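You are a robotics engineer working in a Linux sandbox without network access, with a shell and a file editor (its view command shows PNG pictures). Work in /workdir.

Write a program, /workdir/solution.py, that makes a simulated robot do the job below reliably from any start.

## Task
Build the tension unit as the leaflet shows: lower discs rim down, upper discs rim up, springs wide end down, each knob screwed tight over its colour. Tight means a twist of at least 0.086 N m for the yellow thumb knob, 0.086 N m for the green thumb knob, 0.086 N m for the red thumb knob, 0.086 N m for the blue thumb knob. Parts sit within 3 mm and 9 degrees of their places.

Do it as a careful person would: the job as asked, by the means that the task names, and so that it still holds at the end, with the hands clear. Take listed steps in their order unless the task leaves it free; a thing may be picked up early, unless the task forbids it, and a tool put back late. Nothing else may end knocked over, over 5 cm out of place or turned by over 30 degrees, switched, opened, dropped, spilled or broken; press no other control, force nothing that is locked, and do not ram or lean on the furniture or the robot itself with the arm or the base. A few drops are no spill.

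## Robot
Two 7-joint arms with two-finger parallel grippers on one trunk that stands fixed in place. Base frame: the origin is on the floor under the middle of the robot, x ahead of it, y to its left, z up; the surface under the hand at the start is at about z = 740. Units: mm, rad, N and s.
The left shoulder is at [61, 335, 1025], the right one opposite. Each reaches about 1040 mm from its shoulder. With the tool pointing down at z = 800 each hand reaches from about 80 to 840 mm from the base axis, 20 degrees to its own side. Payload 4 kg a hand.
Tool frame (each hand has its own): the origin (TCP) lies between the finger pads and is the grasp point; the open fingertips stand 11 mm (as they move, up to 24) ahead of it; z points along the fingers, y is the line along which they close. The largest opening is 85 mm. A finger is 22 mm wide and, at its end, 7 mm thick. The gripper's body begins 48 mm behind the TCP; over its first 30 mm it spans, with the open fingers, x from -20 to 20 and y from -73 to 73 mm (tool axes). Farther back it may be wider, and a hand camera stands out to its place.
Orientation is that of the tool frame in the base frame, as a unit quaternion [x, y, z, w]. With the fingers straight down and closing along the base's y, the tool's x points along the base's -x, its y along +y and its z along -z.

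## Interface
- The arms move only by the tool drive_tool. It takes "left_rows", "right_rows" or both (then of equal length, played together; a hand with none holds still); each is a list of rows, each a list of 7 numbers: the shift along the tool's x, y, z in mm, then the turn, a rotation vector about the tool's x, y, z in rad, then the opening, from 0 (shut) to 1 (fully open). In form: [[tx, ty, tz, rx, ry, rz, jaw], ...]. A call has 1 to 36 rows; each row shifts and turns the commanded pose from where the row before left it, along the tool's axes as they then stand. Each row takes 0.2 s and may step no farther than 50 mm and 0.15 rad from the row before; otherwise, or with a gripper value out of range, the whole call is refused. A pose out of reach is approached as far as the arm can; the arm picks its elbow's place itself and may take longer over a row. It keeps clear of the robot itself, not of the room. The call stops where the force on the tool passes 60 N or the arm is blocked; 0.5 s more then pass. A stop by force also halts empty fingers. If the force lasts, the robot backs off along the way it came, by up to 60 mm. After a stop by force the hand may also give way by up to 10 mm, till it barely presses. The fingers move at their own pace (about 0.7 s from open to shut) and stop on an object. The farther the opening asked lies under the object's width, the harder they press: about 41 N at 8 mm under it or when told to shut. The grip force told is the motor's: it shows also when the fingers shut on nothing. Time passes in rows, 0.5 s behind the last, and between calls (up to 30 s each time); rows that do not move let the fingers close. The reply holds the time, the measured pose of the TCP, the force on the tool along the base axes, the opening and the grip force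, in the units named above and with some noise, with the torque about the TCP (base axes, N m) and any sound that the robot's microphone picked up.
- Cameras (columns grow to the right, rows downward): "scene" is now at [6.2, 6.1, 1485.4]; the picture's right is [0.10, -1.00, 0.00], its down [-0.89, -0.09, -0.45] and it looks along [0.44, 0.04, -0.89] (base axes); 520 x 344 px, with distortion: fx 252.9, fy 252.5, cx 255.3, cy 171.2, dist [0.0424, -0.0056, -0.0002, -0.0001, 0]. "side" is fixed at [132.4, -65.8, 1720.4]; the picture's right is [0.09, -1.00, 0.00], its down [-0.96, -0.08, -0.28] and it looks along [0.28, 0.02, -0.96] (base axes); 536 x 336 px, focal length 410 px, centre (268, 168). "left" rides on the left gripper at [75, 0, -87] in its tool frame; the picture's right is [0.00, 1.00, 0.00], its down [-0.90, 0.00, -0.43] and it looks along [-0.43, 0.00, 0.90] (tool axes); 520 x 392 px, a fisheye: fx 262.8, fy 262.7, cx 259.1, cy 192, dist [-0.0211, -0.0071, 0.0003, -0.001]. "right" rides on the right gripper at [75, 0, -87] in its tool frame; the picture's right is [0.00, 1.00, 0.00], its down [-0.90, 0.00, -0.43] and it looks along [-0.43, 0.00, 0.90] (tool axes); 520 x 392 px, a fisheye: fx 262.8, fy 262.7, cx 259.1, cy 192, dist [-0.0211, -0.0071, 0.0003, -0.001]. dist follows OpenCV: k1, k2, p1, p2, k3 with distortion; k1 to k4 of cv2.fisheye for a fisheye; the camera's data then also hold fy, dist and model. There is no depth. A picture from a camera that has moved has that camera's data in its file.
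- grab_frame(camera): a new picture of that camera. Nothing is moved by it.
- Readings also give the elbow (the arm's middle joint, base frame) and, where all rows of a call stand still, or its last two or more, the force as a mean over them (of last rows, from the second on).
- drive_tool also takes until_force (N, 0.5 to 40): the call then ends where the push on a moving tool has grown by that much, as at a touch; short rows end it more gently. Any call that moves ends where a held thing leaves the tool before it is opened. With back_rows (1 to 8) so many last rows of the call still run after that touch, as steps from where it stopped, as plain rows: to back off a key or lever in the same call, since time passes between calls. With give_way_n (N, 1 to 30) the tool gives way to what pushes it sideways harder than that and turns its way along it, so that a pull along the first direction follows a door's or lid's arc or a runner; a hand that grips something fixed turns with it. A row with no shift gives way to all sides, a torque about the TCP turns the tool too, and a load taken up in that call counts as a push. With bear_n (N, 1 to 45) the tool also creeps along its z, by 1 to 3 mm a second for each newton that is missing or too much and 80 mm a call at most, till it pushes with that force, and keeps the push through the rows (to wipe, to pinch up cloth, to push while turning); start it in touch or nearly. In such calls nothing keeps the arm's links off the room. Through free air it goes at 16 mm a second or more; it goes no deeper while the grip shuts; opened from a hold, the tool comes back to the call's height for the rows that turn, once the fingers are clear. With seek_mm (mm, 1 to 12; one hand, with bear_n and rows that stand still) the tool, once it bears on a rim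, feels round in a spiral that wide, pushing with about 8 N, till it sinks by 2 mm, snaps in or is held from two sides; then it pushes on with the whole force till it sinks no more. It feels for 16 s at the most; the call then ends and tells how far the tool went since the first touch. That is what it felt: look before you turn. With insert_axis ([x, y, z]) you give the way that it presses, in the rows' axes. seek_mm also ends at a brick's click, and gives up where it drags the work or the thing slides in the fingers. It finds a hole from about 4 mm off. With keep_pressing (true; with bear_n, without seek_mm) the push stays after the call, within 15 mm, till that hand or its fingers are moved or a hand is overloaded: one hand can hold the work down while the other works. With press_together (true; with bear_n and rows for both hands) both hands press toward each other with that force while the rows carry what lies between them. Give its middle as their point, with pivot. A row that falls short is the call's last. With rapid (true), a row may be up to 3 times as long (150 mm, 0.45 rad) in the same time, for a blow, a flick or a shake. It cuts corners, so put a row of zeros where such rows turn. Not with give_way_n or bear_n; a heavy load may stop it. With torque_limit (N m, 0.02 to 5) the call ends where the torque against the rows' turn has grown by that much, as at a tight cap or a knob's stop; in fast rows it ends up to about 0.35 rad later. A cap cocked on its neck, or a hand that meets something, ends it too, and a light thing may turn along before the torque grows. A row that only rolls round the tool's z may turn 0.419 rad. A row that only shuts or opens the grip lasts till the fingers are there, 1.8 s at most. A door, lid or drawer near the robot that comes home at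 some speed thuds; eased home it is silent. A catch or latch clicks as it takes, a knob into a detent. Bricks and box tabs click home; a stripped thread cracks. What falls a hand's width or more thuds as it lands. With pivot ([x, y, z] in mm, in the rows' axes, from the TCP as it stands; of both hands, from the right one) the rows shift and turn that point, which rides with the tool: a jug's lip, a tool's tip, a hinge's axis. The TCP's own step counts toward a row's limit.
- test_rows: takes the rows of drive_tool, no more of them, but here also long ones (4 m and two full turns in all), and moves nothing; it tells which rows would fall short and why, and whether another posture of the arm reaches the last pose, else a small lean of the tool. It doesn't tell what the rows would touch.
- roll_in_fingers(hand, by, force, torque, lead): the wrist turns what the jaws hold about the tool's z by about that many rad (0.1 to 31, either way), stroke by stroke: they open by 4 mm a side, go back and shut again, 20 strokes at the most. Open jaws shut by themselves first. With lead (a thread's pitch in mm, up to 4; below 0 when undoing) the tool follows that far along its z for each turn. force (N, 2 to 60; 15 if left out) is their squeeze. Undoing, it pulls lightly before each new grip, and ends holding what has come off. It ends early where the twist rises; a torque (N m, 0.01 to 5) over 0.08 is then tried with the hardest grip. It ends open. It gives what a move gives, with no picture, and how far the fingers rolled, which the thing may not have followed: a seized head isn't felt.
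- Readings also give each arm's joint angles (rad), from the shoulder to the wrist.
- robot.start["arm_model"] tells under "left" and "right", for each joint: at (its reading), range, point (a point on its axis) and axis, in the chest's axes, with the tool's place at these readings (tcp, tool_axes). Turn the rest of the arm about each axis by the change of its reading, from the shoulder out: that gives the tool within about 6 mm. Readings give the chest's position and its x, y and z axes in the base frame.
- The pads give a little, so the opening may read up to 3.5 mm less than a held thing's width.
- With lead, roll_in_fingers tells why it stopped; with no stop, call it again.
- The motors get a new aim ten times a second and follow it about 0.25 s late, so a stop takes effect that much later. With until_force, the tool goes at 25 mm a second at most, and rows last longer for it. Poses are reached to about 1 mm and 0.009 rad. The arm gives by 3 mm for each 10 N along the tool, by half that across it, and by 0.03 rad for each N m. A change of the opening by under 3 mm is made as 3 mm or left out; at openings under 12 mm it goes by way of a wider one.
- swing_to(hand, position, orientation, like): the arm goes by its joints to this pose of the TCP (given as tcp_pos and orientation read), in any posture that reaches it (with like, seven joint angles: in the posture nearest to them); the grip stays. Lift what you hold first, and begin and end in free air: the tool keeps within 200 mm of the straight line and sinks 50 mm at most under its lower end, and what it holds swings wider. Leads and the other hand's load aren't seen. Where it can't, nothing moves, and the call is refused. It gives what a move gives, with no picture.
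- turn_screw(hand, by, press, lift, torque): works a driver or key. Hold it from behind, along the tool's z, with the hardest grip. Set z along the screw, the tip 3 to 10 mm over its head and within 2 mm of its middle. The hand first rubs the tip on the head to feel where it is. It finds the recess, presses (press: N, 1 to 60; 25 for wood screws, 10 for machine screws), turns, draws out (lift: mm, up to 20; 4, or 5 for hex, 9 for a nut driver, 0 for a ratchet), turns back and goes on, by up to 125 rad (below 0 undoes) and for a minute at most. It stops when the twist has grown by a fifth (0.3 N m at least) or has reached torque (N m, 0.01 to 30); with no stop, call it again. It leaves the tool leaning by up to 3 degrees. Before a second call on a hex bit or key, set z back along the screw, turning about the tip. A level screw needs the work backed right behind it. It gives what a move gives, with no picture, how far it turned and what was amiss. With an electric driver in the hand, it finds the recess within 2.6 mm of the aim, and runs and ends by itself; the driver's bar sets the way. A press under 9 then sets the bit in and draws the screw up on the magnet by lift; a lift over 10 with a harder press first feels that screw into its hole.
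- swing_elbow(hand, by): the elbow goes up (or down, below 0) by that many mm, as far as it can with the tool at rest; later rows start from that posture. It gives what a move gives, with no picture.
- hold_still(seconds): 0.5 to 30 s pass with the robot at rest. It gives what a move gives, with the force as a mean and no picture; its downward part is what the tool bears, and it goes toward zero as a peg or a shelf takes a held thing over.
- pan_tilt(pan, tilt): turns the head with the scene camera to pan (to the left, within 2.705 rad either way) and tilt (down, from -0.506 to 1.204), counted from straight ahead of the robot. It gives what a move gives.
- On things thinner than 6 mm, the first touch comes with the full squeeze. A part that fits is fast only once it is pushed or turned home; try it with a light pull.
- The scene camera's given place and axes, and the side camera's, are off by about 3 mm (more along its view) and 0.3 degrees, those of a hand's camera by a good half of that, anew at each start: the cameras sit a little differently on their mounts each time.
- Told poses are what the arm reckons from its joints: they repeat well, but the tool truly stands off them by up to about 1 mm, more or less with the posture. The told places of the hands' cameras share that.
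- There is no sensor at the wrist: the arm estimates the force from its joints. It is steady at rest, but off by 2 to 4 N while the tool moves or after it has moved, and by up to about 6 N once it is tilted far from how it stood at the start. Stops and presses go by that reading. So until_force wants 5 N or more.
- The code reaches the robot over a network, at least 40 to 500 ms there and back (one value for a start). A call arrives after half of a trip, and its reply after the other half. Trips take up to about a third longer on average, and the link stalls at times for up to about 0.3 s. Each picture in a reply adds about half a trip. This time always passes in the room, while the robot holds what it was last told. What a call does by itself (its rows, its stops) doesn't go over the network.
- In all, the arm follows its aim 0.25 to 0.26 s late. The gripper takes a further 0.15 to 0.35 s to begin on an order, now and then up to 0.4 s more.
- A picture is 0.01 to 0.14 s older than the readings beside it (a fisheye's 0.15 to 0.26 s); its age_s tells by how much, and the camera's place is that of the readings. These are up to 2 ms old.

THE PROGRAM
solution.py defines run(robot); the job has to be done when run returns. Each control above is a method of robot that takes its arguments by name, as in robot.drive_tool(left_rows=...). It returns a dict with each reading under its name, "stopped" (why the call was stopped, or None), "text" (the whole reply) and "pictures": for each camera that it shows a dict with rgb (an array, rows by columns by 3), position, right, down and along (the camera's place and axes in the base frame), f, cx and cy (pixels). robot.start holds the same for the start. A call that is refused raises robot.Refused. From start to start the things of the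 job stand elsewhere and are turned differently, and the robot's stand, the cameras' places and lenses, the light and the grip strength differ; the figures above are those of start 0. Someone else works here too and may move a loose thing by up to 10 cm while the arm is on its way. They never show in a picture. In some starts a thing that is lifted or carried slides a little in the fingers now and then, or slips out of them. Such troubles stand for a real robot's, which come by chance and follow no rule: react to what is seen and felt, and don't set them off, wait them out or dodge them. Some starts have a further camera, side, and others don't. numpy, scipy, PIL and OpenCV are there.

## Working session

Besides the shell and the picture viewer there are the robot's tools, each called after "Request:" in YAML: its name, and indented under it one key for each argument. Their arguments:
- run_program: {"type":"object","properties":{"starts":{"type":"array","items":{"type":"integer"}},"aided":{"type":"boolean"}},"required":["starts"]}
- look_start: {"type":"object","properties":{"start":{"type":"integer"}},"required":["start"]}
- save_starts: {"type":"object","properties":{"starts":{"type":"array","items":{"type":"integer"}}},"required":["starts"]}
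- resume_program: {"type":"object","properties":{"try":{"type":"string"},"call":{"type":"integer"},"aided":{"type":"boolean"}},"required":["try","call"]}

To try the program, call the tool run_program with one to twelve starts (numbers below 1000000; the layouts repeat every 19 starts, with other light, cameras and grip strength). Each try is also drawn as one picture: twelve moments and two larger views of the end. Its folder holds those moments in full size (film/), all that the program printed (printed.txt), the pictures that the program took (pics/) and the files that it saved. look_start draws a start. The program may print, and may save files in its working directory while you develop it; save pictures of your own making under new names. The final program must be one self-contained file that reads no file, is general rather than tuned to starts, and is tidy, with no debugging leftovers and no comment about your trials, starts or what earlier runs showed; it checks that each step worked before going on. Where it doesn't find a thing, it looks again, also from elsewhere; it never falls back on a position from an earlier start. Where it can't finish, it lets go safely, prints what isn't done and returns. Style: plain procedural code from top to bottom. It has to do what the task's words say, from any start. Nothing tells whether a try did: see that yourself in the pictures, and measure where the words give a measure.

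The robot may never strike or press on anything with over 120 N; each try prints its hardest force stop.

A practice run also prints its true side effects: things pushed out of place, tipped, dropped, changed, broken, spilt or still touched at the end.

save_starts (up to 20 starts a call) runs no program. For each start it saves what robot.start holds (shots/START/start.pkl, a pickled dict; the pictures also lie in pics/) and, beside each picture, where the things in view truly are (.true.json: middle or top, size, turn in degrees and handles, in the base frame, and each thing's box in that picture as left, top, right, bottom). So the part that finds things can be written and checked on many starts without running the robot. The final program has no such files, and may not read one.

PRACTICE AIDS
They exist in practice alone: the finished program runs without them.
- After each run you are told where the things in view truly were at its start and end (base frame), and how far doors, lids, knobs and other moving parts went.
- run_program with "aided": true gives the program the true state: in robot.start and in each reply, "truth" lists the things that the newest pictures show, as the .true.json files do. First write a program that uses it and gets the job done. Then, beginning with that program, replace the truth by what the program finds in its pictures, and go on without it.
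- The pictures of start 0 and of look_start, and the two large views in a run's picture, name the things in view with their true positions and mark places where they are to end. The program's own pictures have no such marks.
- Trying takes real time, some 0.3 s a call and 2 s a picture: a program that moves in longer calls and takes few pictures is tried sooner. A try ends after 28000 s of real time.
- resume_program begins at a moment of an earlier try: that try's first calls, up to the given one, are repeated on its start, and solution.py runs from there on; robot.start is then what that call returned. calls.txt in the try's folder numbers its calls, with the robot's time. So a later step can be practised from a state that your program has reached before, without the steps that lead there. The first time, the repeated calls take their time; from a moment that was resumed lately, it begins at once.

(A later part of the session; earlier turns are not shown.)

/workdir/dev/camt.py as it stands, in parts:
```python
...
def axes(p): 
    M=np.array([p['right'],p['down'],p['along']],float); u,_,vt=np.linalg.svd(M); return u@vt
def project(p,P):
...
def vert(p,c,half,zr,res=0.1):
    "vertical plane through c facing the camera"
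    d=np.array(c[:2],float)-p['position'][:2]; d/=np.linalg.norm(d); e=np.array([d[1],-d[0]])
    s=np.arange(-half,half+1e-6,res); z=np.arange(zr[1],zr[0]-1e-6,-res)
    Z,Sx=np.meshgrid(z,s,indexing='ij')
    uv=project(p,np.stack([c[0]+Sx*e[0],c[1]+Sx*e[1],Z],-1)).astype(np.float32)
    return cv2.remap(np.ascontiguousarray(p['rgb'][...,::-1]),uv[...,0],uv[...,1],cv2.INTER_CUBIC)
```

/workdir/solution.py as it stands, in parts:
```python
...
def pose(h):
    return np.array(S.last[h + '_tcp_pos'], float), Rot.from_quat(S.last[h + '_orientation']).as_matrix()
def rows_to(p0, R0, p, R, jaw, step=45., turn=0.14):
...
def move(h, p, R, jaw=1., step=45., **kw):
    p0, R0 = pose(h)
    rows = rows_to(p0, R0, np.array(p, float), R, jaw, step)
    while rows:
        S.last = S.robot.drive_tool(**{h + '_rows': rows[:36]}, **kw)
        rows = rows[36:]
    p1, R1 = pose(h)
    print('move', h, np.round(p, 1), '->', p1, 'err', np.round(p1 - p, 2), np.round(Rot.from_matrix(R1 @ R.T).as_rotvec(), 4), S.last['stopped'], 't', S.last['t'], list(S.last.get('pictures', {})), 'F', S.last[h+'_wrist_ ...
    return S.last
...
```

```bash
cd /workdir; cat >> dev/camt.py <<'E'
def corr(p,x):
    x=np.array(x,float)
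    q=dict(p); A=axes(p); q['position']=p['position']+A.T@x[:3]; A2=Rot.from_rotvec(x[3:6]).as_matrix()@A
    q['right'],q['down'],q['along']=A2; return q
CAL0={'left':np.r_[-1.89,-.13,-.18,np.radians([.28,-.09,-.14])],'right':np.r_[-.09,2.87,-.51,np.radians([.07,-.16,-.29])]}
def grid(im,res,step,ox,oy,col=(0,255,255)):
    im=im.copy()
    for k in np.arange(-200,200,step):
        x=int(round(ox+k/res)); y=int(round(oy+k/res))
        cv2.line(im,(x,0),(x,8),col,1); cv2.line(im,(0,y),(8,y),col,1)
        for j in np.arange(-200,200,step):
            yy=int(round(oy+j/res))
            if 0<=x<im.shape[1] and 0<=yy<im.shape[0]: im[yy,x]=(255,0,255); im[max(0,yy-1):yy+2,x]=(255,0,255); im[yy,max(0,x-1):x+2]=(255,0,255)
    return im
E
cat > dev/t4.py <<'E'
import sys; sys.path.insert(0,'dev')
from camt import *
S=pickle.load(open('runs/003_start0/shots.pkl','rb')); P=[corr(s['pic'],CAL0[s['cam']]) for s in S[:-1]]
S2=pickle.load(open('runs/004_start0/shots.pkl','rb')); Q=[corr(s['pic'],CAL0[s['cam']]) for s in S2]
def V(p,c,z0,h=15,H=45): return grid(vert(p,c,h,(z0,z0+H),.1),.1,5,h*10,H*10)
row1=[V(Q[9],(517.6,15.3),763),V(Q[24],(517.1,16),763),V(Q[3],(517.6,15.3),763),V(Q[9],(545.5,41.3),763),V(Q[24],(545,42),763),V(P[7],(545.5,41.3),763)]
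row2=[V(P[13],(406,208),740),V(P[13],(416,257),740),V(P[13],(457,198),740),V(P[13],(467,246),740),V(P[15],(444,-194),740),V(P[15],(446,-243),740)]
row3=[V(P[15],(392,-196),740),V(P[15],(496,-191),740),V(P[15],(498,-241),740),V(P[13],(518,236),740),V(P[13],(508,187),740),V(P[9],(440,-83),740)]
cv2.imwrite('v/a.png',np.vstack([np.hstack(r) for r in (row1,row2,row3)]))
E
python3 dev/t4.py
```

```text
(no output)
```

View /workdir/v/a.png

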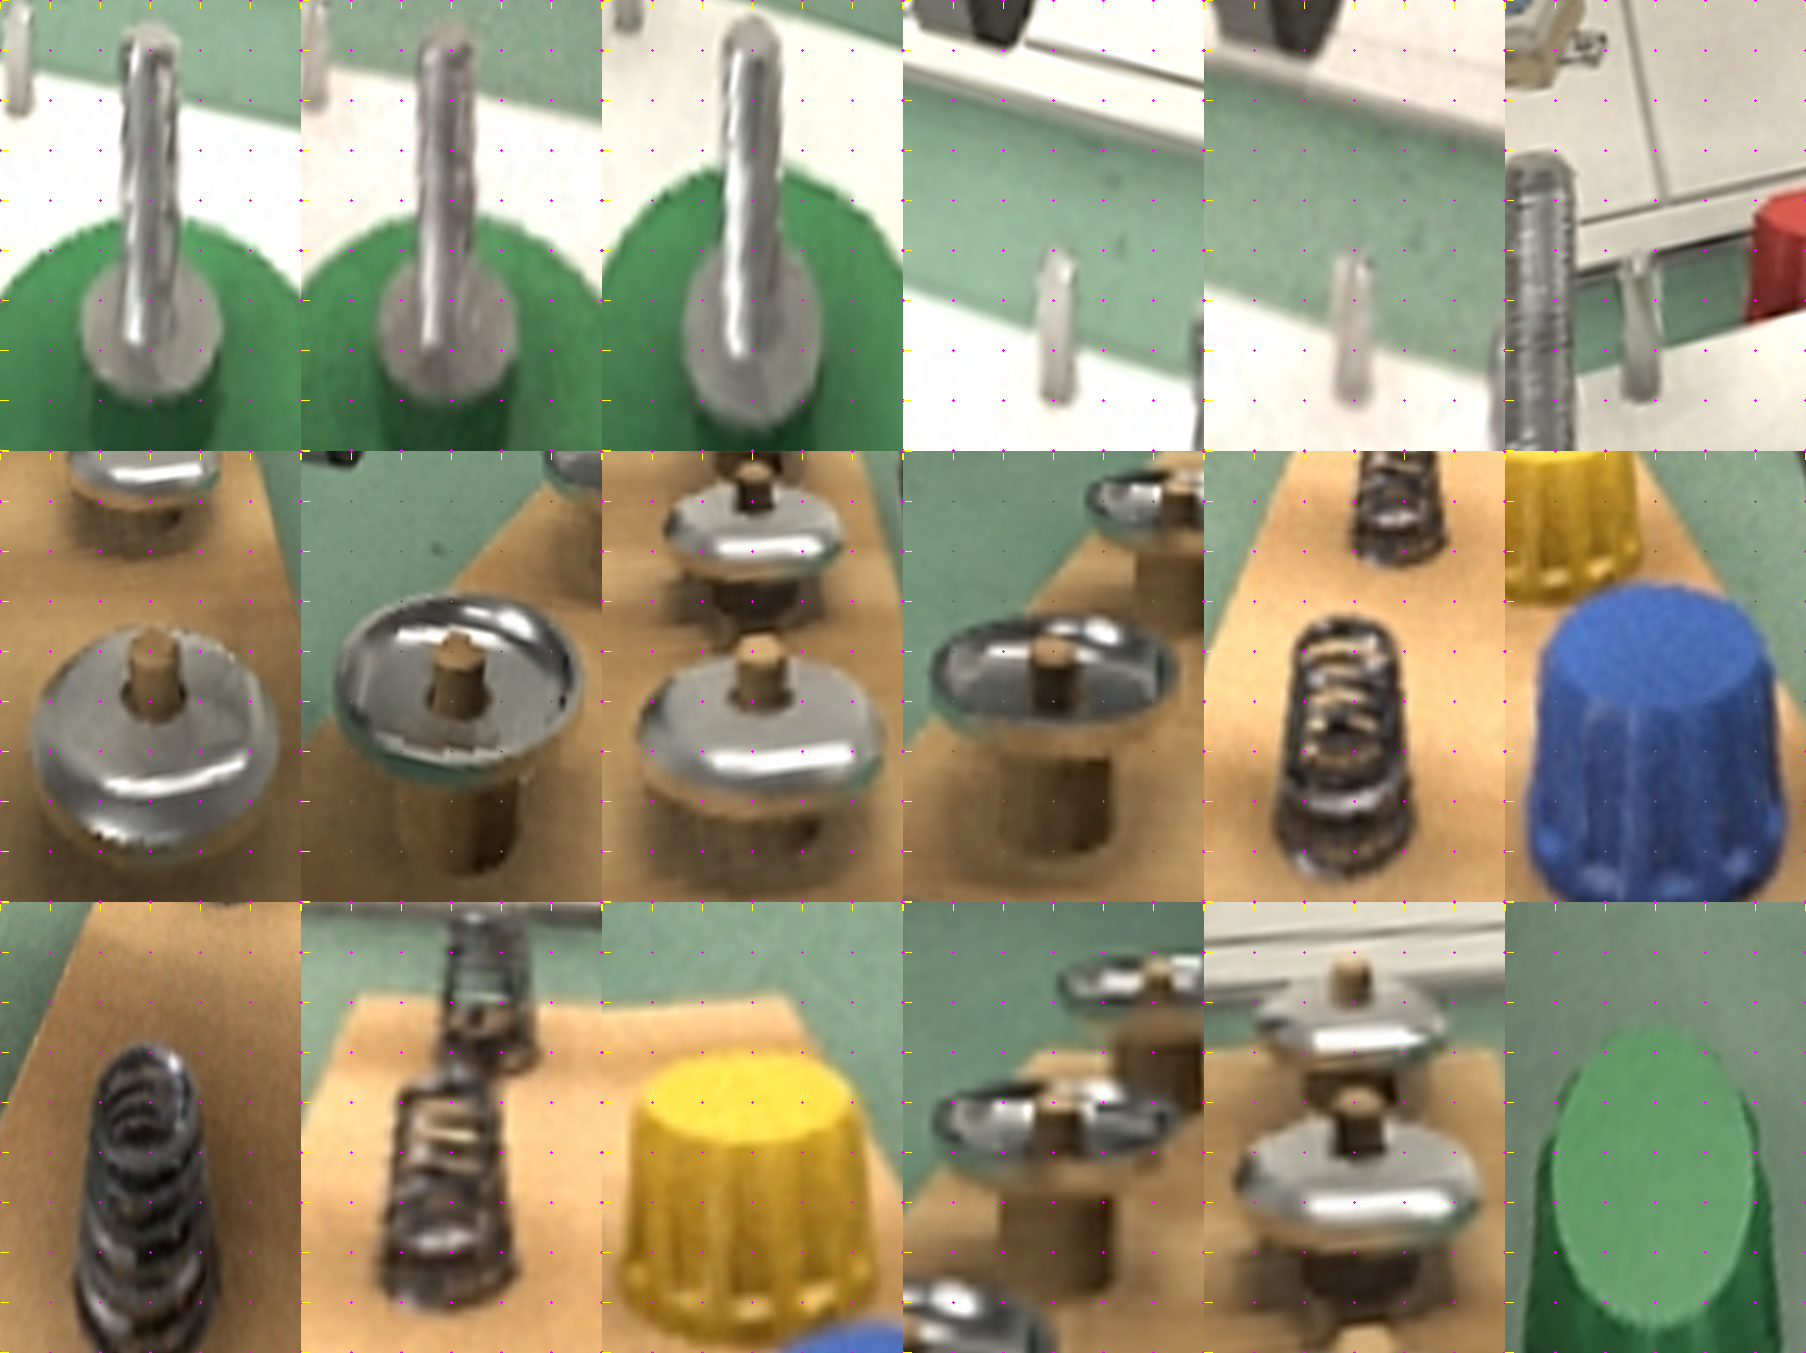

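```bash
cd /workdir; cat > dev/t5.py <<'E'
import sys; sys.path.insert(0,'dev')
from camt import *
S=pickle.load(open('runs/003_start0/shots.pkl','rb')); P=[corr(s['pic'],CAL0[s['cam']]) for s in S[:-1]]
S2=pickle.load(open('runs/004_start0/shots.pkl','rb')); Q=[corr(s['pic'],CAL0[s['cam']]) for s in S2]
def plane(p,c,u,v,hu,hv,res=.12):
    a=np.arange(-hu,hu,res); b=np.arange(-hv,hv,res); B,A=np.meshgrid(b,a,indexing='ij')
    uv=project(p,np.array(c)+A[...,None]*u+B[...,None]*v).astype(np.float32)
    return grid(cv2.remap(np.ascontiguousarray(p['rgb'][...,::-1]),uv[...,0],uv[...,1],cv2.INTER_CUBIC),res,5,hu/res,hv/res)
y=np.radians(-81); u=np.array([np.cos(y),np.sin(y),0]); v=np.array([u[1],-u[0],0]); z=np.array([0,0,-1.])
ims=[plane(P[i],(335,173,750),u,v,100,13) for i in (10,11,12)]+[plane(P[i],(335,173,750),u,z,100,17) for i in (11,)]+[plane(P[11],np.array((335,173,750))+6*v,u,z,100,15)]
u=np.array([0,-1.,0]);v=np.array([-1.,0,0])
ims+=[plane(Q[4],(545.6,-10.7,768),u,v,100,13)]
cv2.imwrite('v/a.png',np.vstack(ims))
E
python3 dev/t5.py
```

```text
(no output)
```

View /workdir/v/a.png

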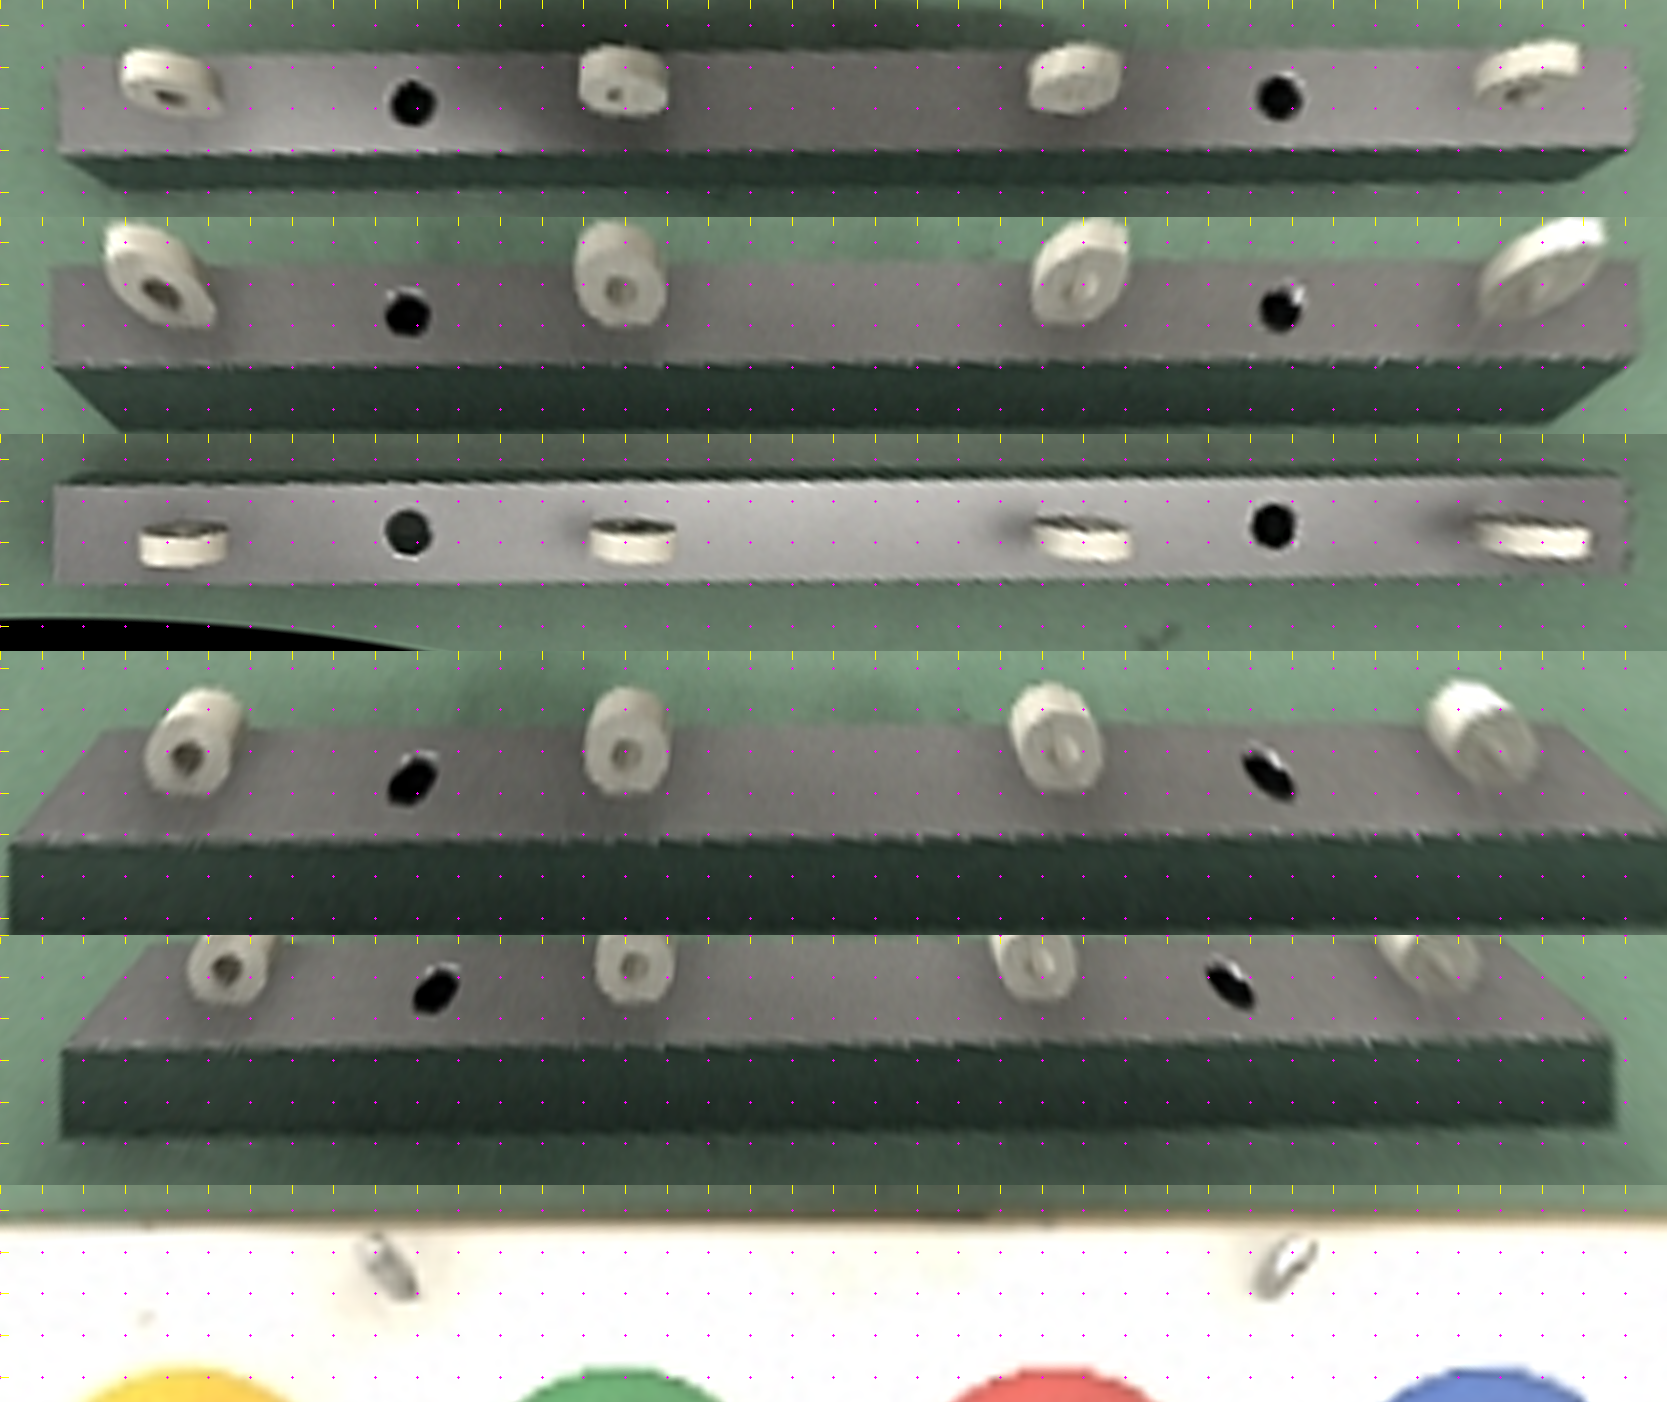

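```bash
cd /workdir; grep "move right" runs/004_start0/printed.txt | cut -c1-150 | sed -n 8,12p; cat > dev/base1.py <<'E'
import numpy as np, cv2, pickle, time
from scipy.spatial.transform import Rotation as Rot
np.set_printoptions(suppress=True,precision=2,linewidth=200)
DOWN = np.array([[-1., 0, 0], [0, 1, 0], [0, 0, -1]])
class S: pass
S.shots=[]; S.cmd={}; S.jaw={'left':1.,'right':1.}
def tool(yaw=0., pitch=0.):
    return Rot.from_euler('z', yaw).as_matrix() @ Rot.from_euler('y', -pitch).as_matrix() @ DOWN
def pose(h):
    return np.array(S.last[h + '_tcp_pos'], float), Rot.from_quat(S.last[h + '_orientation']).as_matrix()
def init(robot):
    S.robot=robot; S.last=robot.start
    for h in ('left','right'):
        S.cmd[h]=pose(h); S.jaw[h]=min(1,S.last[h+'_opening']/85)
def rows_to(p0, R0, p, R, jaw, step=45., turn=0.14):
    rv = Rot.from_matrix(R0.T @ R).as_rotvec()
    n = max(1, int(np.ceil(max(np.linalg.norm(p - p0) / step, np.linalg.norm(rv) / turn))))
    rows = []
    for i in range(n):
        Ri = R0 @ Rot.from_rotvec(rv * i / n).as_matrix()
        rows.append([float(v) for v in (*(Ri.T @ (p - p0) / n), *(rv / n), jaw)])
    return rows
def rep(h,tag):
    L=S.last; p,R=pose(h)
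    extra=[l for l in L['text'].split('\n') if not l.startswith(('t:','left','right','chest','head'))]
    print(tag,h,p,'dcmd',p-S.cmd[h][0],Rot.from_matrix(R @ S.cmd[h][1].T).as_rotvec()*1000,'t',L['t'],'F',L[h+'_wrist_force'],'T',L[h+'_ft_torque'],'op',L[h+'_opening'],L[h+'_grip_force'],L['stopped'],extra)
def move(h, p, R=None, jaw=None, step=45., still=0, tag='move', **kw):
    p0, R0 = S.cmd[h]; p=np.array(p,float)
    if R is None: R=R0
    if jaw is not None: S.jaw[h]=jaw
    rows = rows_to(p0, R0, p, R, S.jaw[h], step)+[[0,0,0,0,0,0,S.jaw[h]]]*still
    while rows:
        S.last = S.robot.drive_tool(**{h + '_rows': rows[:36]}, **kw)
        rows = rows[36:]
    S.cmd[h]=(p,R); rep(h,tag)
    if S.last['stopped'] or np.linalg.norm(pose(h)[0]-p)>3: S.cmd[h]=pose(h)
    return S.last
def trim(h,p,R=None,tol=.3):
    if R is None: R=S.cmd[h][1]
    for k in range(8):
        q,Q=pose(h); e=p-q; r=Rot.from_matrix(R@Q.T).as_rotvec()
        if np.hypot(*e[:2])<tol and abs(e[2])<.7 and abs(r[2])<.006: return
        move(h,S.cmd[h][0]+e*.8,Rot.from_rotvec(r*.6).as_matrix()@S.cmd[h][1],still=1,tag='  trim')
    print('trim left',e,r)
def grip(h,mm):
    S.jaw[h]=mm/85; S.last=S.robot.drive_tool(**{h+'_rows':[[0,0,0,0,0,0,S.jaw[h]]]*2}); rep(h,'grip')
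def shot(cam, tag=''):
    r = S.robot.grab_frame(camera=cam); S.last=r
    pic = r['pictures'][cam]
    S.shots.append(dict(tag=tag, cam=cam, pic=pic, read={k: v for k, v in r.items() if k not in ('pictures', 'text')}))
    return pic
def dump():
    pickle.dump(S.shots, open('shots.pkl', 'wb'))
def tr(name,near,r=20):
    for t in S.last.get('truth',[]):
        if name in t['name'] and np.hypot(t['centre'][0]-near[0],t['centre'][1]-near[1])<r: print('   TRUTH',t)
Z=np.array([0,0,1.])
E
cat > dev/e3.py <<'E'
def pick(h,xy,ztip,yaw,op,cl,tag):
    p=np.array([*xy,ztip+24.])
    move(h,[*S.cmd[h][0][:2],880]); move(h,[*xy,880],tool(yaw),jaw=op/85)
    move(h,p+30*Z,still=1); shot(h,tag+' hover')
    move(h,p,step=10,until_force=8); trim(h,p); grip(h,cl); shot(h,tag+' held')
    move(h,p+20*Z,step=10); move(h,[*xy,880],still=1); shot(h,tag+' lifted')
def put(h,xy,ztop,zend,yaw,op,tag):
    move(h,[*xy,880],tool(yaw)); p=np.array([*xy,ztop])
    move(h,p,step=20,still=1); trim(h,p); shot(h,tag+' over')
    move(h,[*xy,zend],step=3,until_force=6,tag='insert'); shot(h,tag+' down'); tr('',xy)
    if op:
        grip(h,op); move(h,[*xy,870],step=20,still=1); shot(h,tag+' done'); tr('',xy)
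def run(robot):
    init(robot)
    try:
        move('right',[400,-420,1050],tool())
        h='left'; c=np.array([517.62,-10.72]); post=lambda i:c+[0,52*(1.5-i)]
        pick(h,(335,173),742,np.radians(99.2),26,0,'bar')
        put(h,c+[30,0],782+2+2+24,768+2+24-1,np.pi/2,20,'bar')
        pick(h,(406.2,208.2),753.5,0,36,0,'low')
        put(h,post(1),804+2-3-2.5+24,773-2.5+24-1,0,34,'low')
        pick(h,(416.3,257.1),758,0,36,0,'up')
        put(h,post(1),804+2-1+24,778-1+24-1,0,34,'up')
        move(h,[400,400,1000],tool())
        h='right'; c=np.array([517.08,-10])
        pick(h,(392,-196),751,0,28,0,'spring')
        put(h,post(1),804+2+3+24,780+3+24-1,0,24,'spring')
        pick(h,(440,-83),743,0,40,0,'knob')
        put(h,post(1),804+2+3+24,790+3+24,0,0,'knob')
    finally: dump()
E
cat dev/base1.py dev/e3.py > solution.py
```

```text
move right [532. -10. 846.] -> [531.7  -9.5 845.7] err [-0.3  0.5 -0.3] [ 0.0012  0.0026 -0.0066] None t 101.9 [] F [0.5, -1.3, -0.5] op 85.1
move right [517.   5. 846.] -> [517.9   4.5 846.1] err [ 0.9 -0.5  0.1] [ 0.0031  0.0026 -0.0402] None t 105.6 [] F [-0.4, -1.7, 0.8] op 85.1
move right [532. -10. 846.] -> [532.4 -10.2 845.4] err [ 0.4 -0.2 -0.6] [-0.0056  0.0021 -0.0023] None t 110.7 [] F [-0.4, -0.3, 1.4] op 85.1
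move right [517. -25. 846.] -> [516.6 -25.1 846.5] err [-0.4 -0.1  0.5] [ 0.0018 -0.0041 -0.0079] None t 113.8 [] F [-0.3, -2.2, 0.9] op 85.1
move right [517. -10. 836.] -> [517.7 -10.3 835.7] err [ 0.7 -0.3 -0.3] [-0.0008 -0.0026  0.0039] None t 118.1 [] F [0.5, -0.5, 0.9] op 85.1
```

Request:
run_program:
  starts: [0]
  aided: true

```text
start 0: the program ran to its end; ended at 151 s after 126 calls; force stops 0; side effects: tu knob1 is still touched; picture: runs/005_start0/film.png
truly, at the start (base frame, mm): eyelet bar middle [335.0, 173.0, 750.0], turned -81.0 degrees; tension disc middle [406.0, 208.0, 758.0], turned 78.0 degrees; tension disc middle [416.0, 257.0, 761.0], turned 78.0 degrees; tension spring middle [392.0, -196.0, 757.0], turned -87.0 degrees; tension disc middle [457.0, 198.0, 758.0], turned 78.0 degrees; tension disc middle [467.0, 246.0, 761.0], turned 78.0 degrees; tension spring middle [444.0, -194.0, 757.0], turned -87.0 degrees; tension disc middle [508.0, 187.0, 758.0], turned 78.0 degrees; tension disc middle [518.0, 236.0, 761.0], turned 78.0 degrees; tension spring middle [496.0, -191.0, 757.0], turned -87.0 degrees; tension disc middle [559.0, 177.0, 758.0], turned 78.0 degrees; tension disc middle [569.0, 226.0, 761.0], turned 78.0 degrees; tension spring middle [548.0, -189.0, 757.0], turned -87.0 degrees; yellow thumb knob middle [498.0, -241.0, 757.0], turned -87.0 degrees; green thumb knob middle [440.0, -83.0, 749.0], turned -175.0 degrees; red thumb knob middle [595.0, -21.0, 749.0], turned -179.0 degrees
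truly, at the end (base frame, mm): eyelet bar middle [585.0, -11.0, 746.0], turned -91.0 degrees; tension disc middle [517.0, 16.0, 775.0], turned 78.0 degrees; tension disc middle [517.0, 16.0, 780.0], turned 78.0 degrees; tension spring middle [517.0, 15.0, 788.0], turned -86.0 degrees; tension disc middle [457.0, 197.0, 758.0], turned 79.0 degrees; tension disc middle [466.0, 246.0, 761.0], turned 79.0 degrees; tension spring middle [444.0, -194.0, 757.0], turned -87.0 degrees; tension disc middle [508.0, 187.0, 758.0], turned 79.0 degrees; tension disc middle [517.0, 236.0, 761.0], turned 79.0 degrees; tension spring middle [496.0, -191.0, 757.0], turned -87.0 degrees; tension disc middle [559.0, 177.0, 758.0], turned 79.0 degrees; tension disc middle [568.0, 226.0, 761.0], turned 79.0 degrees; tension spring middle [548.0, -189.0, 757.0], turned -87.0 degrees; yellow thumb knob middle [498.0, -241.0, 757.0], turned -87.0 degrees; green thumb knob middle [517.0, 16.0, 812.0], turned -176.0 degrees; red thumb knob middle [610.0, -21.0, 749.0], turned -176.0 degrees
] t 139.0 F [-1.3, -2.2, 0.1] T [0.16, -0.19, 0.02] op 24.3 39.8 None []
move right [517.   15.5 833.3] dcmd [-0.08 -0.5   0.3 ] [-2.  0. -2.] t 140.4 F [-1.7, -0.9, 0.3] T [0.1, -0.24, 0.06] op 24.3 40.8 None []
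  trim right [517.   15.5 833.2] dcmd [-0.14 -0.9   0.44] [-3.2 -0.  -3.2] t 141.5 F [-1.5, -0.9, 0.4] T [0.1, -0.21, 0.07] op 24.3 41.0 None []
  trim right [517.6  16.6 832.1] dcmd [ 0.39 -0.2  -0.5 ] [-4.4  0.  -4.4] t 142.6 F [-0.2, -0.1, 0.6] T [-0.12, -0.15, 0.04] op 24.3 40.9 None []
  trim right [516.9  15.4 833.4] dcmd [ 0.11 -0.92  0.08] [-5.6  0.  -5.6] t 143.6 F [0.5, -1.2, -0.1] T [-0.02, 0.02, -0.12] op 24.3 41.0 None []
  trim right [517.   16.5 833.2] dcmd [ 0.06 -0.3   0.2 ] [-0.8 -0.   1.2] t 144.7 F [0.3, -1.1, 0.7] T [0.14, -0.04, -0.02] op 24.3 40.7 None []
  trim right [517.   16.5 833.3] dcmd [-0.    0.1   0.46] [ 1.6 -0.   4.8] t 145.8 F [0.3, -1.1, 0.6] T [0.14, -0.04, -0.02] op 24.3 40.3 None []
  trim right [517.   15.4 832.1] dcmd [-0.06 -0.6  -0.5 ] [ 4.   0.  -1.6] t 146.8 F [-0.4, -1.1, -0.2] T [0.07, -0.14, 0.07] op 24.3 41.1 None []
  trim right [517.8  16.  833.5] dcmd [ 0.67 -0.48  0.18] [-3.6 -2.  -4. ] t 147.9 F [0.7, -1.0, 0.4] T [0.08, 0.02, 0.03] op 24.3 40.9 None []
  trim right [517.2  16.4 833.1] dcmd [ 0.65 -0.08  0.18] [-1.2  -1.19  1.6 ] t 149.2 F [0.1, -0.6, 0.1] T [0.04, -0.09, 0.02] op 24.3 40.6 None []
trim left [-0.72  0.   -0.5 ] [0.01 0.   0.  ]
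insert right [516.9  16.3 829.9] dcmd [-0.18  0.3  12.9 ] [-1.2  -1.19  1.6 ] t 150.9 F [-0.1, -1.9, 0.8] T [0.03, -0.02, 0.03] op 23.9 40.4 stopped in row 4 (right hand): the force on the tool changed by as much as was asked; the commanded pose now lies on the row's line, as far along as the tool got ["stopped in row 4 (right hand): the force on the tool changed by as much as was asked; the commanded pose now lies on the row's line, as far along as the tool got"]
   TRUTH {'name': 'tension disc', 'centre': [517.0, 16.0, 775.0], 'size': [25.0, 24.0, 5.0], 'yaw': 78.0, 'tilt': 180, 'foot_top_z': [773.0, 778.0]}
   TRUTH {'name': 'tension disc', 'centre': [517.0, 16.0, 780.0], 'size': [25.0, 24.0, 5.0], 'yaw': 78.0, 'tilt': 0, 'foot_top_z': [778.0, 782.0]}
   TRUTH {'name': 'tension spring', 'centre': [517.0, 15.0, 788.0], 'size': [15.0, 15.0, 18.0], 'yaw': -86.0, 'tilt': 0, 'foot_top_z': [779.0, 797.0]}
   TRUTH {'name': 'green thumb knob', 'centre': [517.0, 16.0, 812.0], 'size': [26.0, 24.0, 18.0], 'yaw': -176.0, 'tilt': 0, 'foot_top_z': [803.0, 821.0]}
```

```bash
cd /workdir; grep -v "trim" runs/005_start0/printed.txt | cut -c1-200 | head -62; cat > dev/mont.py <<'E'
import sys,pickle,cv2,numpy as np
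S=pickle.load(open(sys.argv[1]+'/shots.pkl','rb'))
ids=eval(sys.argv[2]); n=int(sys.argv[3]) if len(sys.argv)>3 else 4
crop=eval(sys.argv[4]) if len(sys.argv)>4 else (140,380,130,390)
ims=[]
for i in ids:
    if i>=len(S): break
    im=S[i]['pic']['rgb'][crop[0]:crop[1],crop[2]:crop[3],::-1][::-1,::-1]; k=1760/n/im.shape[1]
    im=cv2.resize(np.ascontiguousarray(im),None,fx=k,fy=k,interpolation=cv2.INTER_CUBIC); cv2.putText(im,f"{i} {S[i]['tag']}",(5,20),0,.6,(0,255,255),2); ims.append(im)
while len(ims)%n: ims.append(ims[0]*0)
cv2.imwrite('v/a.png',np.vstack([np.hstack(ims[i:i+n]) for i in range(0,len(ims),n)]))
E
python3 dev/mont.py runs/005_start0 "range(6)" 3 "(0,392,0,520)"
```

```text
move right [ 400.5 -419.5 1050. ] dcmd [0.5 0.5 0. ] [ 0. -2.  0.] t 2.2 F [0.2, -0.8, 0.5] T [0.05, 0.0, 0.0] op 85.1 0.1 None []
move left [446.8 108.  880.2] dcmd [ 0.1 -0.2  0.2] [2. 2. 0.] t 3.8 F [0.8, 0.6, 1.6] T [0.13, -0.09, -0.08] op 85.1 0.1 None []
move left [335.2 172.6 879.8] dcmd [ 0.2 -0.4 -0.2] [-1.3  -1.52 -0.52] t 7.1 F [1.2, 1.2, -0.4] T [-0.06, 0.06, 0.05] op 26.4 0.0 None []
move left [335.1 172.6 795.8] dcmd [ 0.1 -0.4 -0.2] [ 0.    0.   -4.86] t 8.4 F [3.4, 0.7, -0.9] T [0.03, 0.48, -0.07] op 26.4 0.0 None []
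move left [334.8 173.  765.9] dcmd [-0.2  0.  -0.1] [-1.52  1.3  -4.86] t 10.5 F [2.2, 1.7, 0.7] T [-0.08, 0.17, 0.05] op 26.4 0.1 None []
grip left [334.8 173.  766. ] dcmd [-0.2  0.   0. ] [-1.52  1.3  -4.86] t 12.2 F [1.7, 3.1, 0.8] T [-0.08, 0.18, 0.02] op 12.0 40.9 None []
move left [334.8 173.  785.9] dcmd [-0.2  0.  -0.1] [-1.52  1.3  -4.86] t 13.5 F [1.4, -1.3, 0.3] T [0.37, 0.34, -0.01] op 12.0 40.5 None []
move left [334.8 173.2 879.5] dcmd [-0.2  0.2 -0.5] [-1.52  1.3  -4.86] t 15.0 F [3.1, 0.4, 0.5] T [0.11, 0.47, 0.1] op 12.0 40.5 None []
move left [548.1 -11.6 880.6] dcmd [ 0.48 -0.88  0.6 ] [-4.24 -1.41 -2.83] t 17.5 F [-0.1, 0.6, -0.2] T [0.09, 0.08, 0.09] op 12.0 40.6 None []
move left [547.8 -10.8 810.2] dcmd [ 0.18 -0.08  0.2 ] [-2.83  0.   -2.83] t 19.2 F [1.5, -0.2, -1.6] T [0.29, 0.12, 0.01] op 12.0 40.8 None []
insert left [548.1 -11.1 808. ] dcmd [ 0.48 -0.38 15.  ] [-2.83  0.   -2.83] t 20.8 F [2.7, 0.5, 0.4] T [0.23, 0.29, 0.17] op 12.0 40.8 stopped in row 3 (left hand): the force on the tool changed by a
   TRUTH {'name': 'eyelet bar', 'centre': [548.0, -11.0, 792.0], 'size': [190.0, 12.0, 20.0], 'yaw': -90.0, 'tilt': 0, 'foot_top_z': [782.0, 803.0]}
grip left [548.3 -11.  808. ] dcmd [0.2 0.1 0. ] [-0.    0.    2.83] t 22.5 F [3.5, 0.6, 0.1] T [0.16, 0.28, 0.17] op 19.9 0.2 None []
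move left [547.7 -10.6 870.3] dcmd [0.08 0.12 0.3 ] [-0.    0.    2.83] t 24.2 F [2.3, 0.7, -0.3] T [-0.09, 0.31, 0.08] op 19.9 0.1 None []
move left [547.3 -10.2 879.4] dcmd [-0.32  0.52 -0.6 ] [-0.    0.    2.83] t 25.3 F [2.8, 0.2, 0.2] T [0.15, 0.25, 0.03] op 19.9 0.0 None []
move left [404.8 207.4 880.4] dcmd [-1.4 -0.8  0.4] [ 2. -6. -4.] t 28.4 F [1.7, 1.7, 0.0] T [-0.14, 0.14, 0.07] op 35.9 0.0 None []
move left [404.9 208.1 807.7] dcmd [-1.3 -0.1  0.2] [ 4. -2.  0.] t 29.6 F [2.3, 0.3, 1.1] T [0.22, 0.27, 0.15] op 35.9 0.0 None []
move left [405.2 208.2 777.4] dcmd [-1.   0.  -0.1] [ 2. -2.  0.] t 31.7 F [1.9, 0.8, 0.2] T [0.01, 0.21, 0.24] op 35.9 0.1 None []
grip left [406.3 207.9 777.8] dcmd [-0.46 -0.14  0.54] [ 4.4   2.4  -0.01] t 35.4 F [1.9, 0.3, 1.5] T [0.12, 0.11, 0.0] op 24.3 40.8 None []
move left [405.6 207.7 798.2] dcmd [-0.6 -0.5  0.7] [ 4.4   2.4  -0.01] t 36.9 F [1.6, -0.3, 1.0] T [0.15, 0.2, 0.08] op 24.3 40.6 None []
move left [405.7 208.  880.3] dcmd [-0.5 -0.2  0.3] [4.4  2.4  1.99] t 38.1 F [1.8, 0.0, 0.1] T [0.03, 0.24, 0.18] op 24.3 41.1 None []
move left [517.5  14.  880. ] dcmd [-0.12 -1.28  0.  ] [4. 0. 2.] t 40.2 F [0.4, 1.3, 0.2] T [-0.05, 0.13, 0.17] op 24.3 41.0 None []
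move left [517.3  15.3 824. ] dcmd [-0.32  0.02 -0.5 ] [4. 2. 2.] t 41.7 F [3.1, 0.8, -0.1] T [0.1, 0.39, 0.09] op 24.3 40.5 None []
insert left [517.5  15.4 794.6] dcmd [-0.12  0.12  1.1 ] [4.4 3.2 3.2] t 46.0 F [0.3, 1.7, 3.1] T [0.19, -0.01, 0.15] op 24.3 41.1 None []
   TRUTH {'name': 'tension disc', 'centre': [517.0, 16.0, 775.0], 'size': [25.0, 24.0, 5.0], 'yaw': 78.0, 'tilt': 179, 'foot_top_z': [773.0, 778.0]}
grip left [517.5  15.5 792.8] dcmd [-0.12  0.22 -0.7 ] [4.4 3.2 3.2] t 47.7 F [1.7, 0.3, -0.3] T [0.21, 0.09, 0.17] op 34.0 0.1 None []
move left [517.5  15.3 869.4] dcmd [-0.12  0.02 -0.6 ] [ 4.4 -0.8  3.2] t 49.4 F [2.8, -0.1, -1.0] T [0.29, 0.22, -0.01] op 34.0 0.1 None []
   TRUTH {'name': 'tension disc', 'centre': [517.0, 16.0, 775.0], 'size': [25.0, 24.0, 5.0], 'yaw': 78.0, 'tilt': 180, 'foot_top_z': [773.0, 778.0]}
move left [517.4  15.2 879.6] dcmd [-0.22 -0.08 -0.4 ] [ 4.4  -2.8   3.21] t 50.5 F [0.8, 0.8, -1.0] T [0.1, 0.04, 0.07] op 34.0 0.1 None []
move left [415.3 256.7 879.8] dcmd [-1.  -0.4 -0.2] [-2. -6.  2.] t 52.4 F [2.2, 1.6, 2.2] T [-0.03, 0.31, -0.02] op 37.2 0.1 None []
move left [415.3 256.6 812.2] dcmd [-1.  -0.5  0.2] [ 2. -2.  2.] t 53.6 F [0.0, 0.3, -0.1] T [0.26, -0.13, 0.06] op 37.2 0.0 None []
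move left [416.  256.8 781.3] dcmd [-0.3 -0.3 -0.7] [ 2. -2.  2.] t 55.8 F [1.9, 0.1, -0.4] T [0.17, 0.23, 0.25] op 37.2 0.0 None []
grip left [416.5 256.9 782. ] dcmd [-0.12 -0.52 -0.48] [-0.    4.82  3.19] t 62.6 F [1.2, -0.4, 0.4] T [0.23, -0.1, 0.11] op 24.3 41.4 None []
move left [415.5 256.7 802.1] dcmd [-0.8 -0.4  0.1] [-0.    4.82  3.19] t 63.9 F [2.8, 0.7, 0.9] T [0.1, 0.3, 0.09] op 24.3 41.0 None []
move left [416.2 256.7 880.1] dcmd [-0.1 -0.4  0.1] [-2.    2.82  3.2 ] t 65.2 F [3.3, 0.4, -1.7] T [0.1, 0.43, 0.08] op 24.3 41.3 None []
move left [518.2  16.1 879.8] dcmd [ 0.58  0.82 -0.2 ] [ 0. -2.  6.] t 68.0 F [0.9, 0.3, -0.2] T [0.0, 0.02, 0.08] op 24.3 40.5 None []
move left [517.8  15.4 828.3] dcmd [ 0.18  0.12 -0.7 ] [ 0. -2.  4.] t 70.3 F [2.4, 1.0, -0.9] T [0.04, 0.29, 0.12] op 24.3 41.2 None []
insert left [517.3  15.3 800.6] dcmd [-0.32  0.02  0.6 ] [-0.  -3.2  6.4] t 74.3 F [0.4, 1.6, 2.8] T [0.05, 0.02, 0.03] op 24.3 40.8 None []
   TRUTH {'name': 'tension disc', 'centre': [517.0, 16.0, 775.0], 'size': [25.0, 24.0, 5.0], 'yaw': 78.0, 'tilt': 179, 'foot_top_z': [773.0, 778.0]}
   TRUTH {'name': 'tension disc', 'centre': [517.0, 16.0, 780.0], 'size': [25.0, 24.0, 5.0], 'yaw': 78.0, 'tilt': 1, 'foot_top_z': [777.0, 783.0]}
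grip left [517.4  15.4 798.6] dcmd [-0.22  0.12 -1.4 ] [-0.01 -3.2  -3.6 ] t 76.0 F [0.8, 0.8, 0.3] T [0.08, -0.02, 0.15] op 34.0 0.0 None []
move left [517.3  15.1 869.2] dcmd [-0.32 -0.18 -0.8 ] [-0.  -3.2 -1.6] t 77.7 F [3.2, 0.1, 0.7] T [0.04, 0.44, 0.14] op 34.0 0.1 None []
   TRUTH {'name': 'tension disc', 'centre': [517.0, 16.0, 775.0], 'size': [25.0, 24.0, 5.0], 'yaw': 78.0, 'tilt': 180, 'foot_top_z': [773.0, 778.0]}
   TRUTH {'name': 'tension disc', 'centre': [517.0, 16.0, 780.0], 'size': [25.0, 24.0, 5.0], 'yaw': 78.0, 'tilt': 0, 'foot_top_z': [778.0, 782.0]}
move left [399.5 399.7 999.4] dcmd [-0.5 -0.3 -0.6] [2. 0. 2.] t 81.8 F [1.9, 0.8, 0.4] T [0.0, 0.33, -0.01] op 34.0 0.1 None []
move right [ 399.8 -420.9  880.5] dcmd [-0.2 -0.9  0.5] [ 0. -2.  0.] t 84.0 F [0.7, -2.1, 1.7] T [0.24, 0.05, -0.01] op 85.1 0.1 None []
move right [ 391.8 -195.9  880.4] dcmd [-0.2  0.1  0.4] [-8. -2. -4.] t 85.8 F [0.5, -2.6, 0.4] T [0.26, 0.02, 0.06] op 28.3 0.1 None []
move right [ 391.6 -196.2  805.1] dcmd [-0.4 -0.2  0.1] [-4.  0. -4.] t 87.1 F [1.9, -0.1, 1.6] T [-0.08, 0.21, 0.02] op 28.3 0.1 None []
move right [ 392.4 -196.3  775. ] dcmd [ 0.4 -0.3  0. ] [-4.  0. -4.] t 89.2 F [-0.1, -2.7, 3.1] T [0.33, -0.11, 0.06] op 28.3 0.1 None []
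grip right [ 392.  -196.5  774.8] dcmd [ 0.4  -1.22 -0.04] [ 2.   -5.6  -3.59] t 99.4 F [-2.4, -1.3, 0.8] T [0.17, -0.42, 0.09] op 14.1 40.4 None []
move right [ 392.9 -196.6  795.2] dcmd [ 0.9 -0.6  0.2] [ 2.   -5.6  -3.59] t 101.0 F [-2.1, -0.9, -1.9] T [-0.04, -0.35, 0.0] op 14.1 40.0 None []
move right [ 392.1 -197.1  880.1] dcmd [ 0.1 -1.1  0.1] [ 2.01  0.4  -3.59] t 102.2 F [-0.9, -1.8, -0.8] T [0.13, -0.15, -0.04] op 14.1 41.4 None []
move right [517.1  16.  879.6] dcmd [ 0.02  0.   -0.4 ] [-2.  2.  4.] t 104.5 F [0.3, -3.1, 0.1] T [0.41, 0.03, -0.01] op 14.1 41.2 None []
move right [517.3  15.4 832.6] dcmd [ 0.22 -0.6  -0.4 ] [0. 2. 2.] t 106.0 F [-1.1, -1.7, 1.5] T [0.23, -0.31, 0.07] op 14.1 41.1 None []
insert right [517.3  15.6 806.3] dcmd [ 0.22 -0.4   0.3 ] [ 0.78 -1.6  -0.8 ] t 117.5 F [-0.4, 0.4, 0.3] T [0.15, -0.08, -0.01] op 14.1 40.8 None []
   TRUTH {'name': 'tension disc', 'centre': [517.0, 16.0, 775.0], 'size': [25.0, 24.0, 5.0], 'yaw': 78.0, 'tilt': 180, 'foot_top_z': [773.0, 778.0]}
   TRUTH {'name': 'tension disc', 'centre': [517.0, 16.0, 780.0], 'size': [25.0, 24.0, 5.0], 'yaw': 78.0, 'tilt': 0, 'foot_top_z': [777.0, 782.0]}
   TRUTH {'name': 'tension spring', 'centre': [517.0, 16.0, 789.0], 'size': [15.0, 15.0, 18.0], 'yaw': -87.0, 'tilt': 1, 'foot_top_z': [780.0, 798.0]}
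grip right [517.8  15.4 806.3] dcmd [ 0.72 -0.6   0.3 ] [-1.22 -1.6  -0.8 ] t 119.2 F [-0.5, -1.7, -0.5] T [0.16, -0.17, -0.06] op 23.6 0.0 None []
move right [516.7  15.3 870.3] dcmd [-0.38 -0.7   0.3 ] [ 0.78 -1.6  -0.8 ] t 120.9 F [-1.1, -3.0, -0.3] T [0.37, -0.27, 0.09] op 23.6 0.0 None []
   TRUTH {'name': 'tension disc', 'centre': [517.0, 16.0, 775.0], 'size': [25.0, 24.0, 5.0], 'yaw': 78.0, 'tilt': 180, 'foot_top_z': [773.0, 778.0]}
   TRUTH {'name': 'tension disc', 'centre': [517.0, 16.0, 780.0], 'size': [25.0, 24.0, 5.0], 'yaw': 78.0, 'tilt': 0, 'foot_top_z': [778.0, 782.0]}
```

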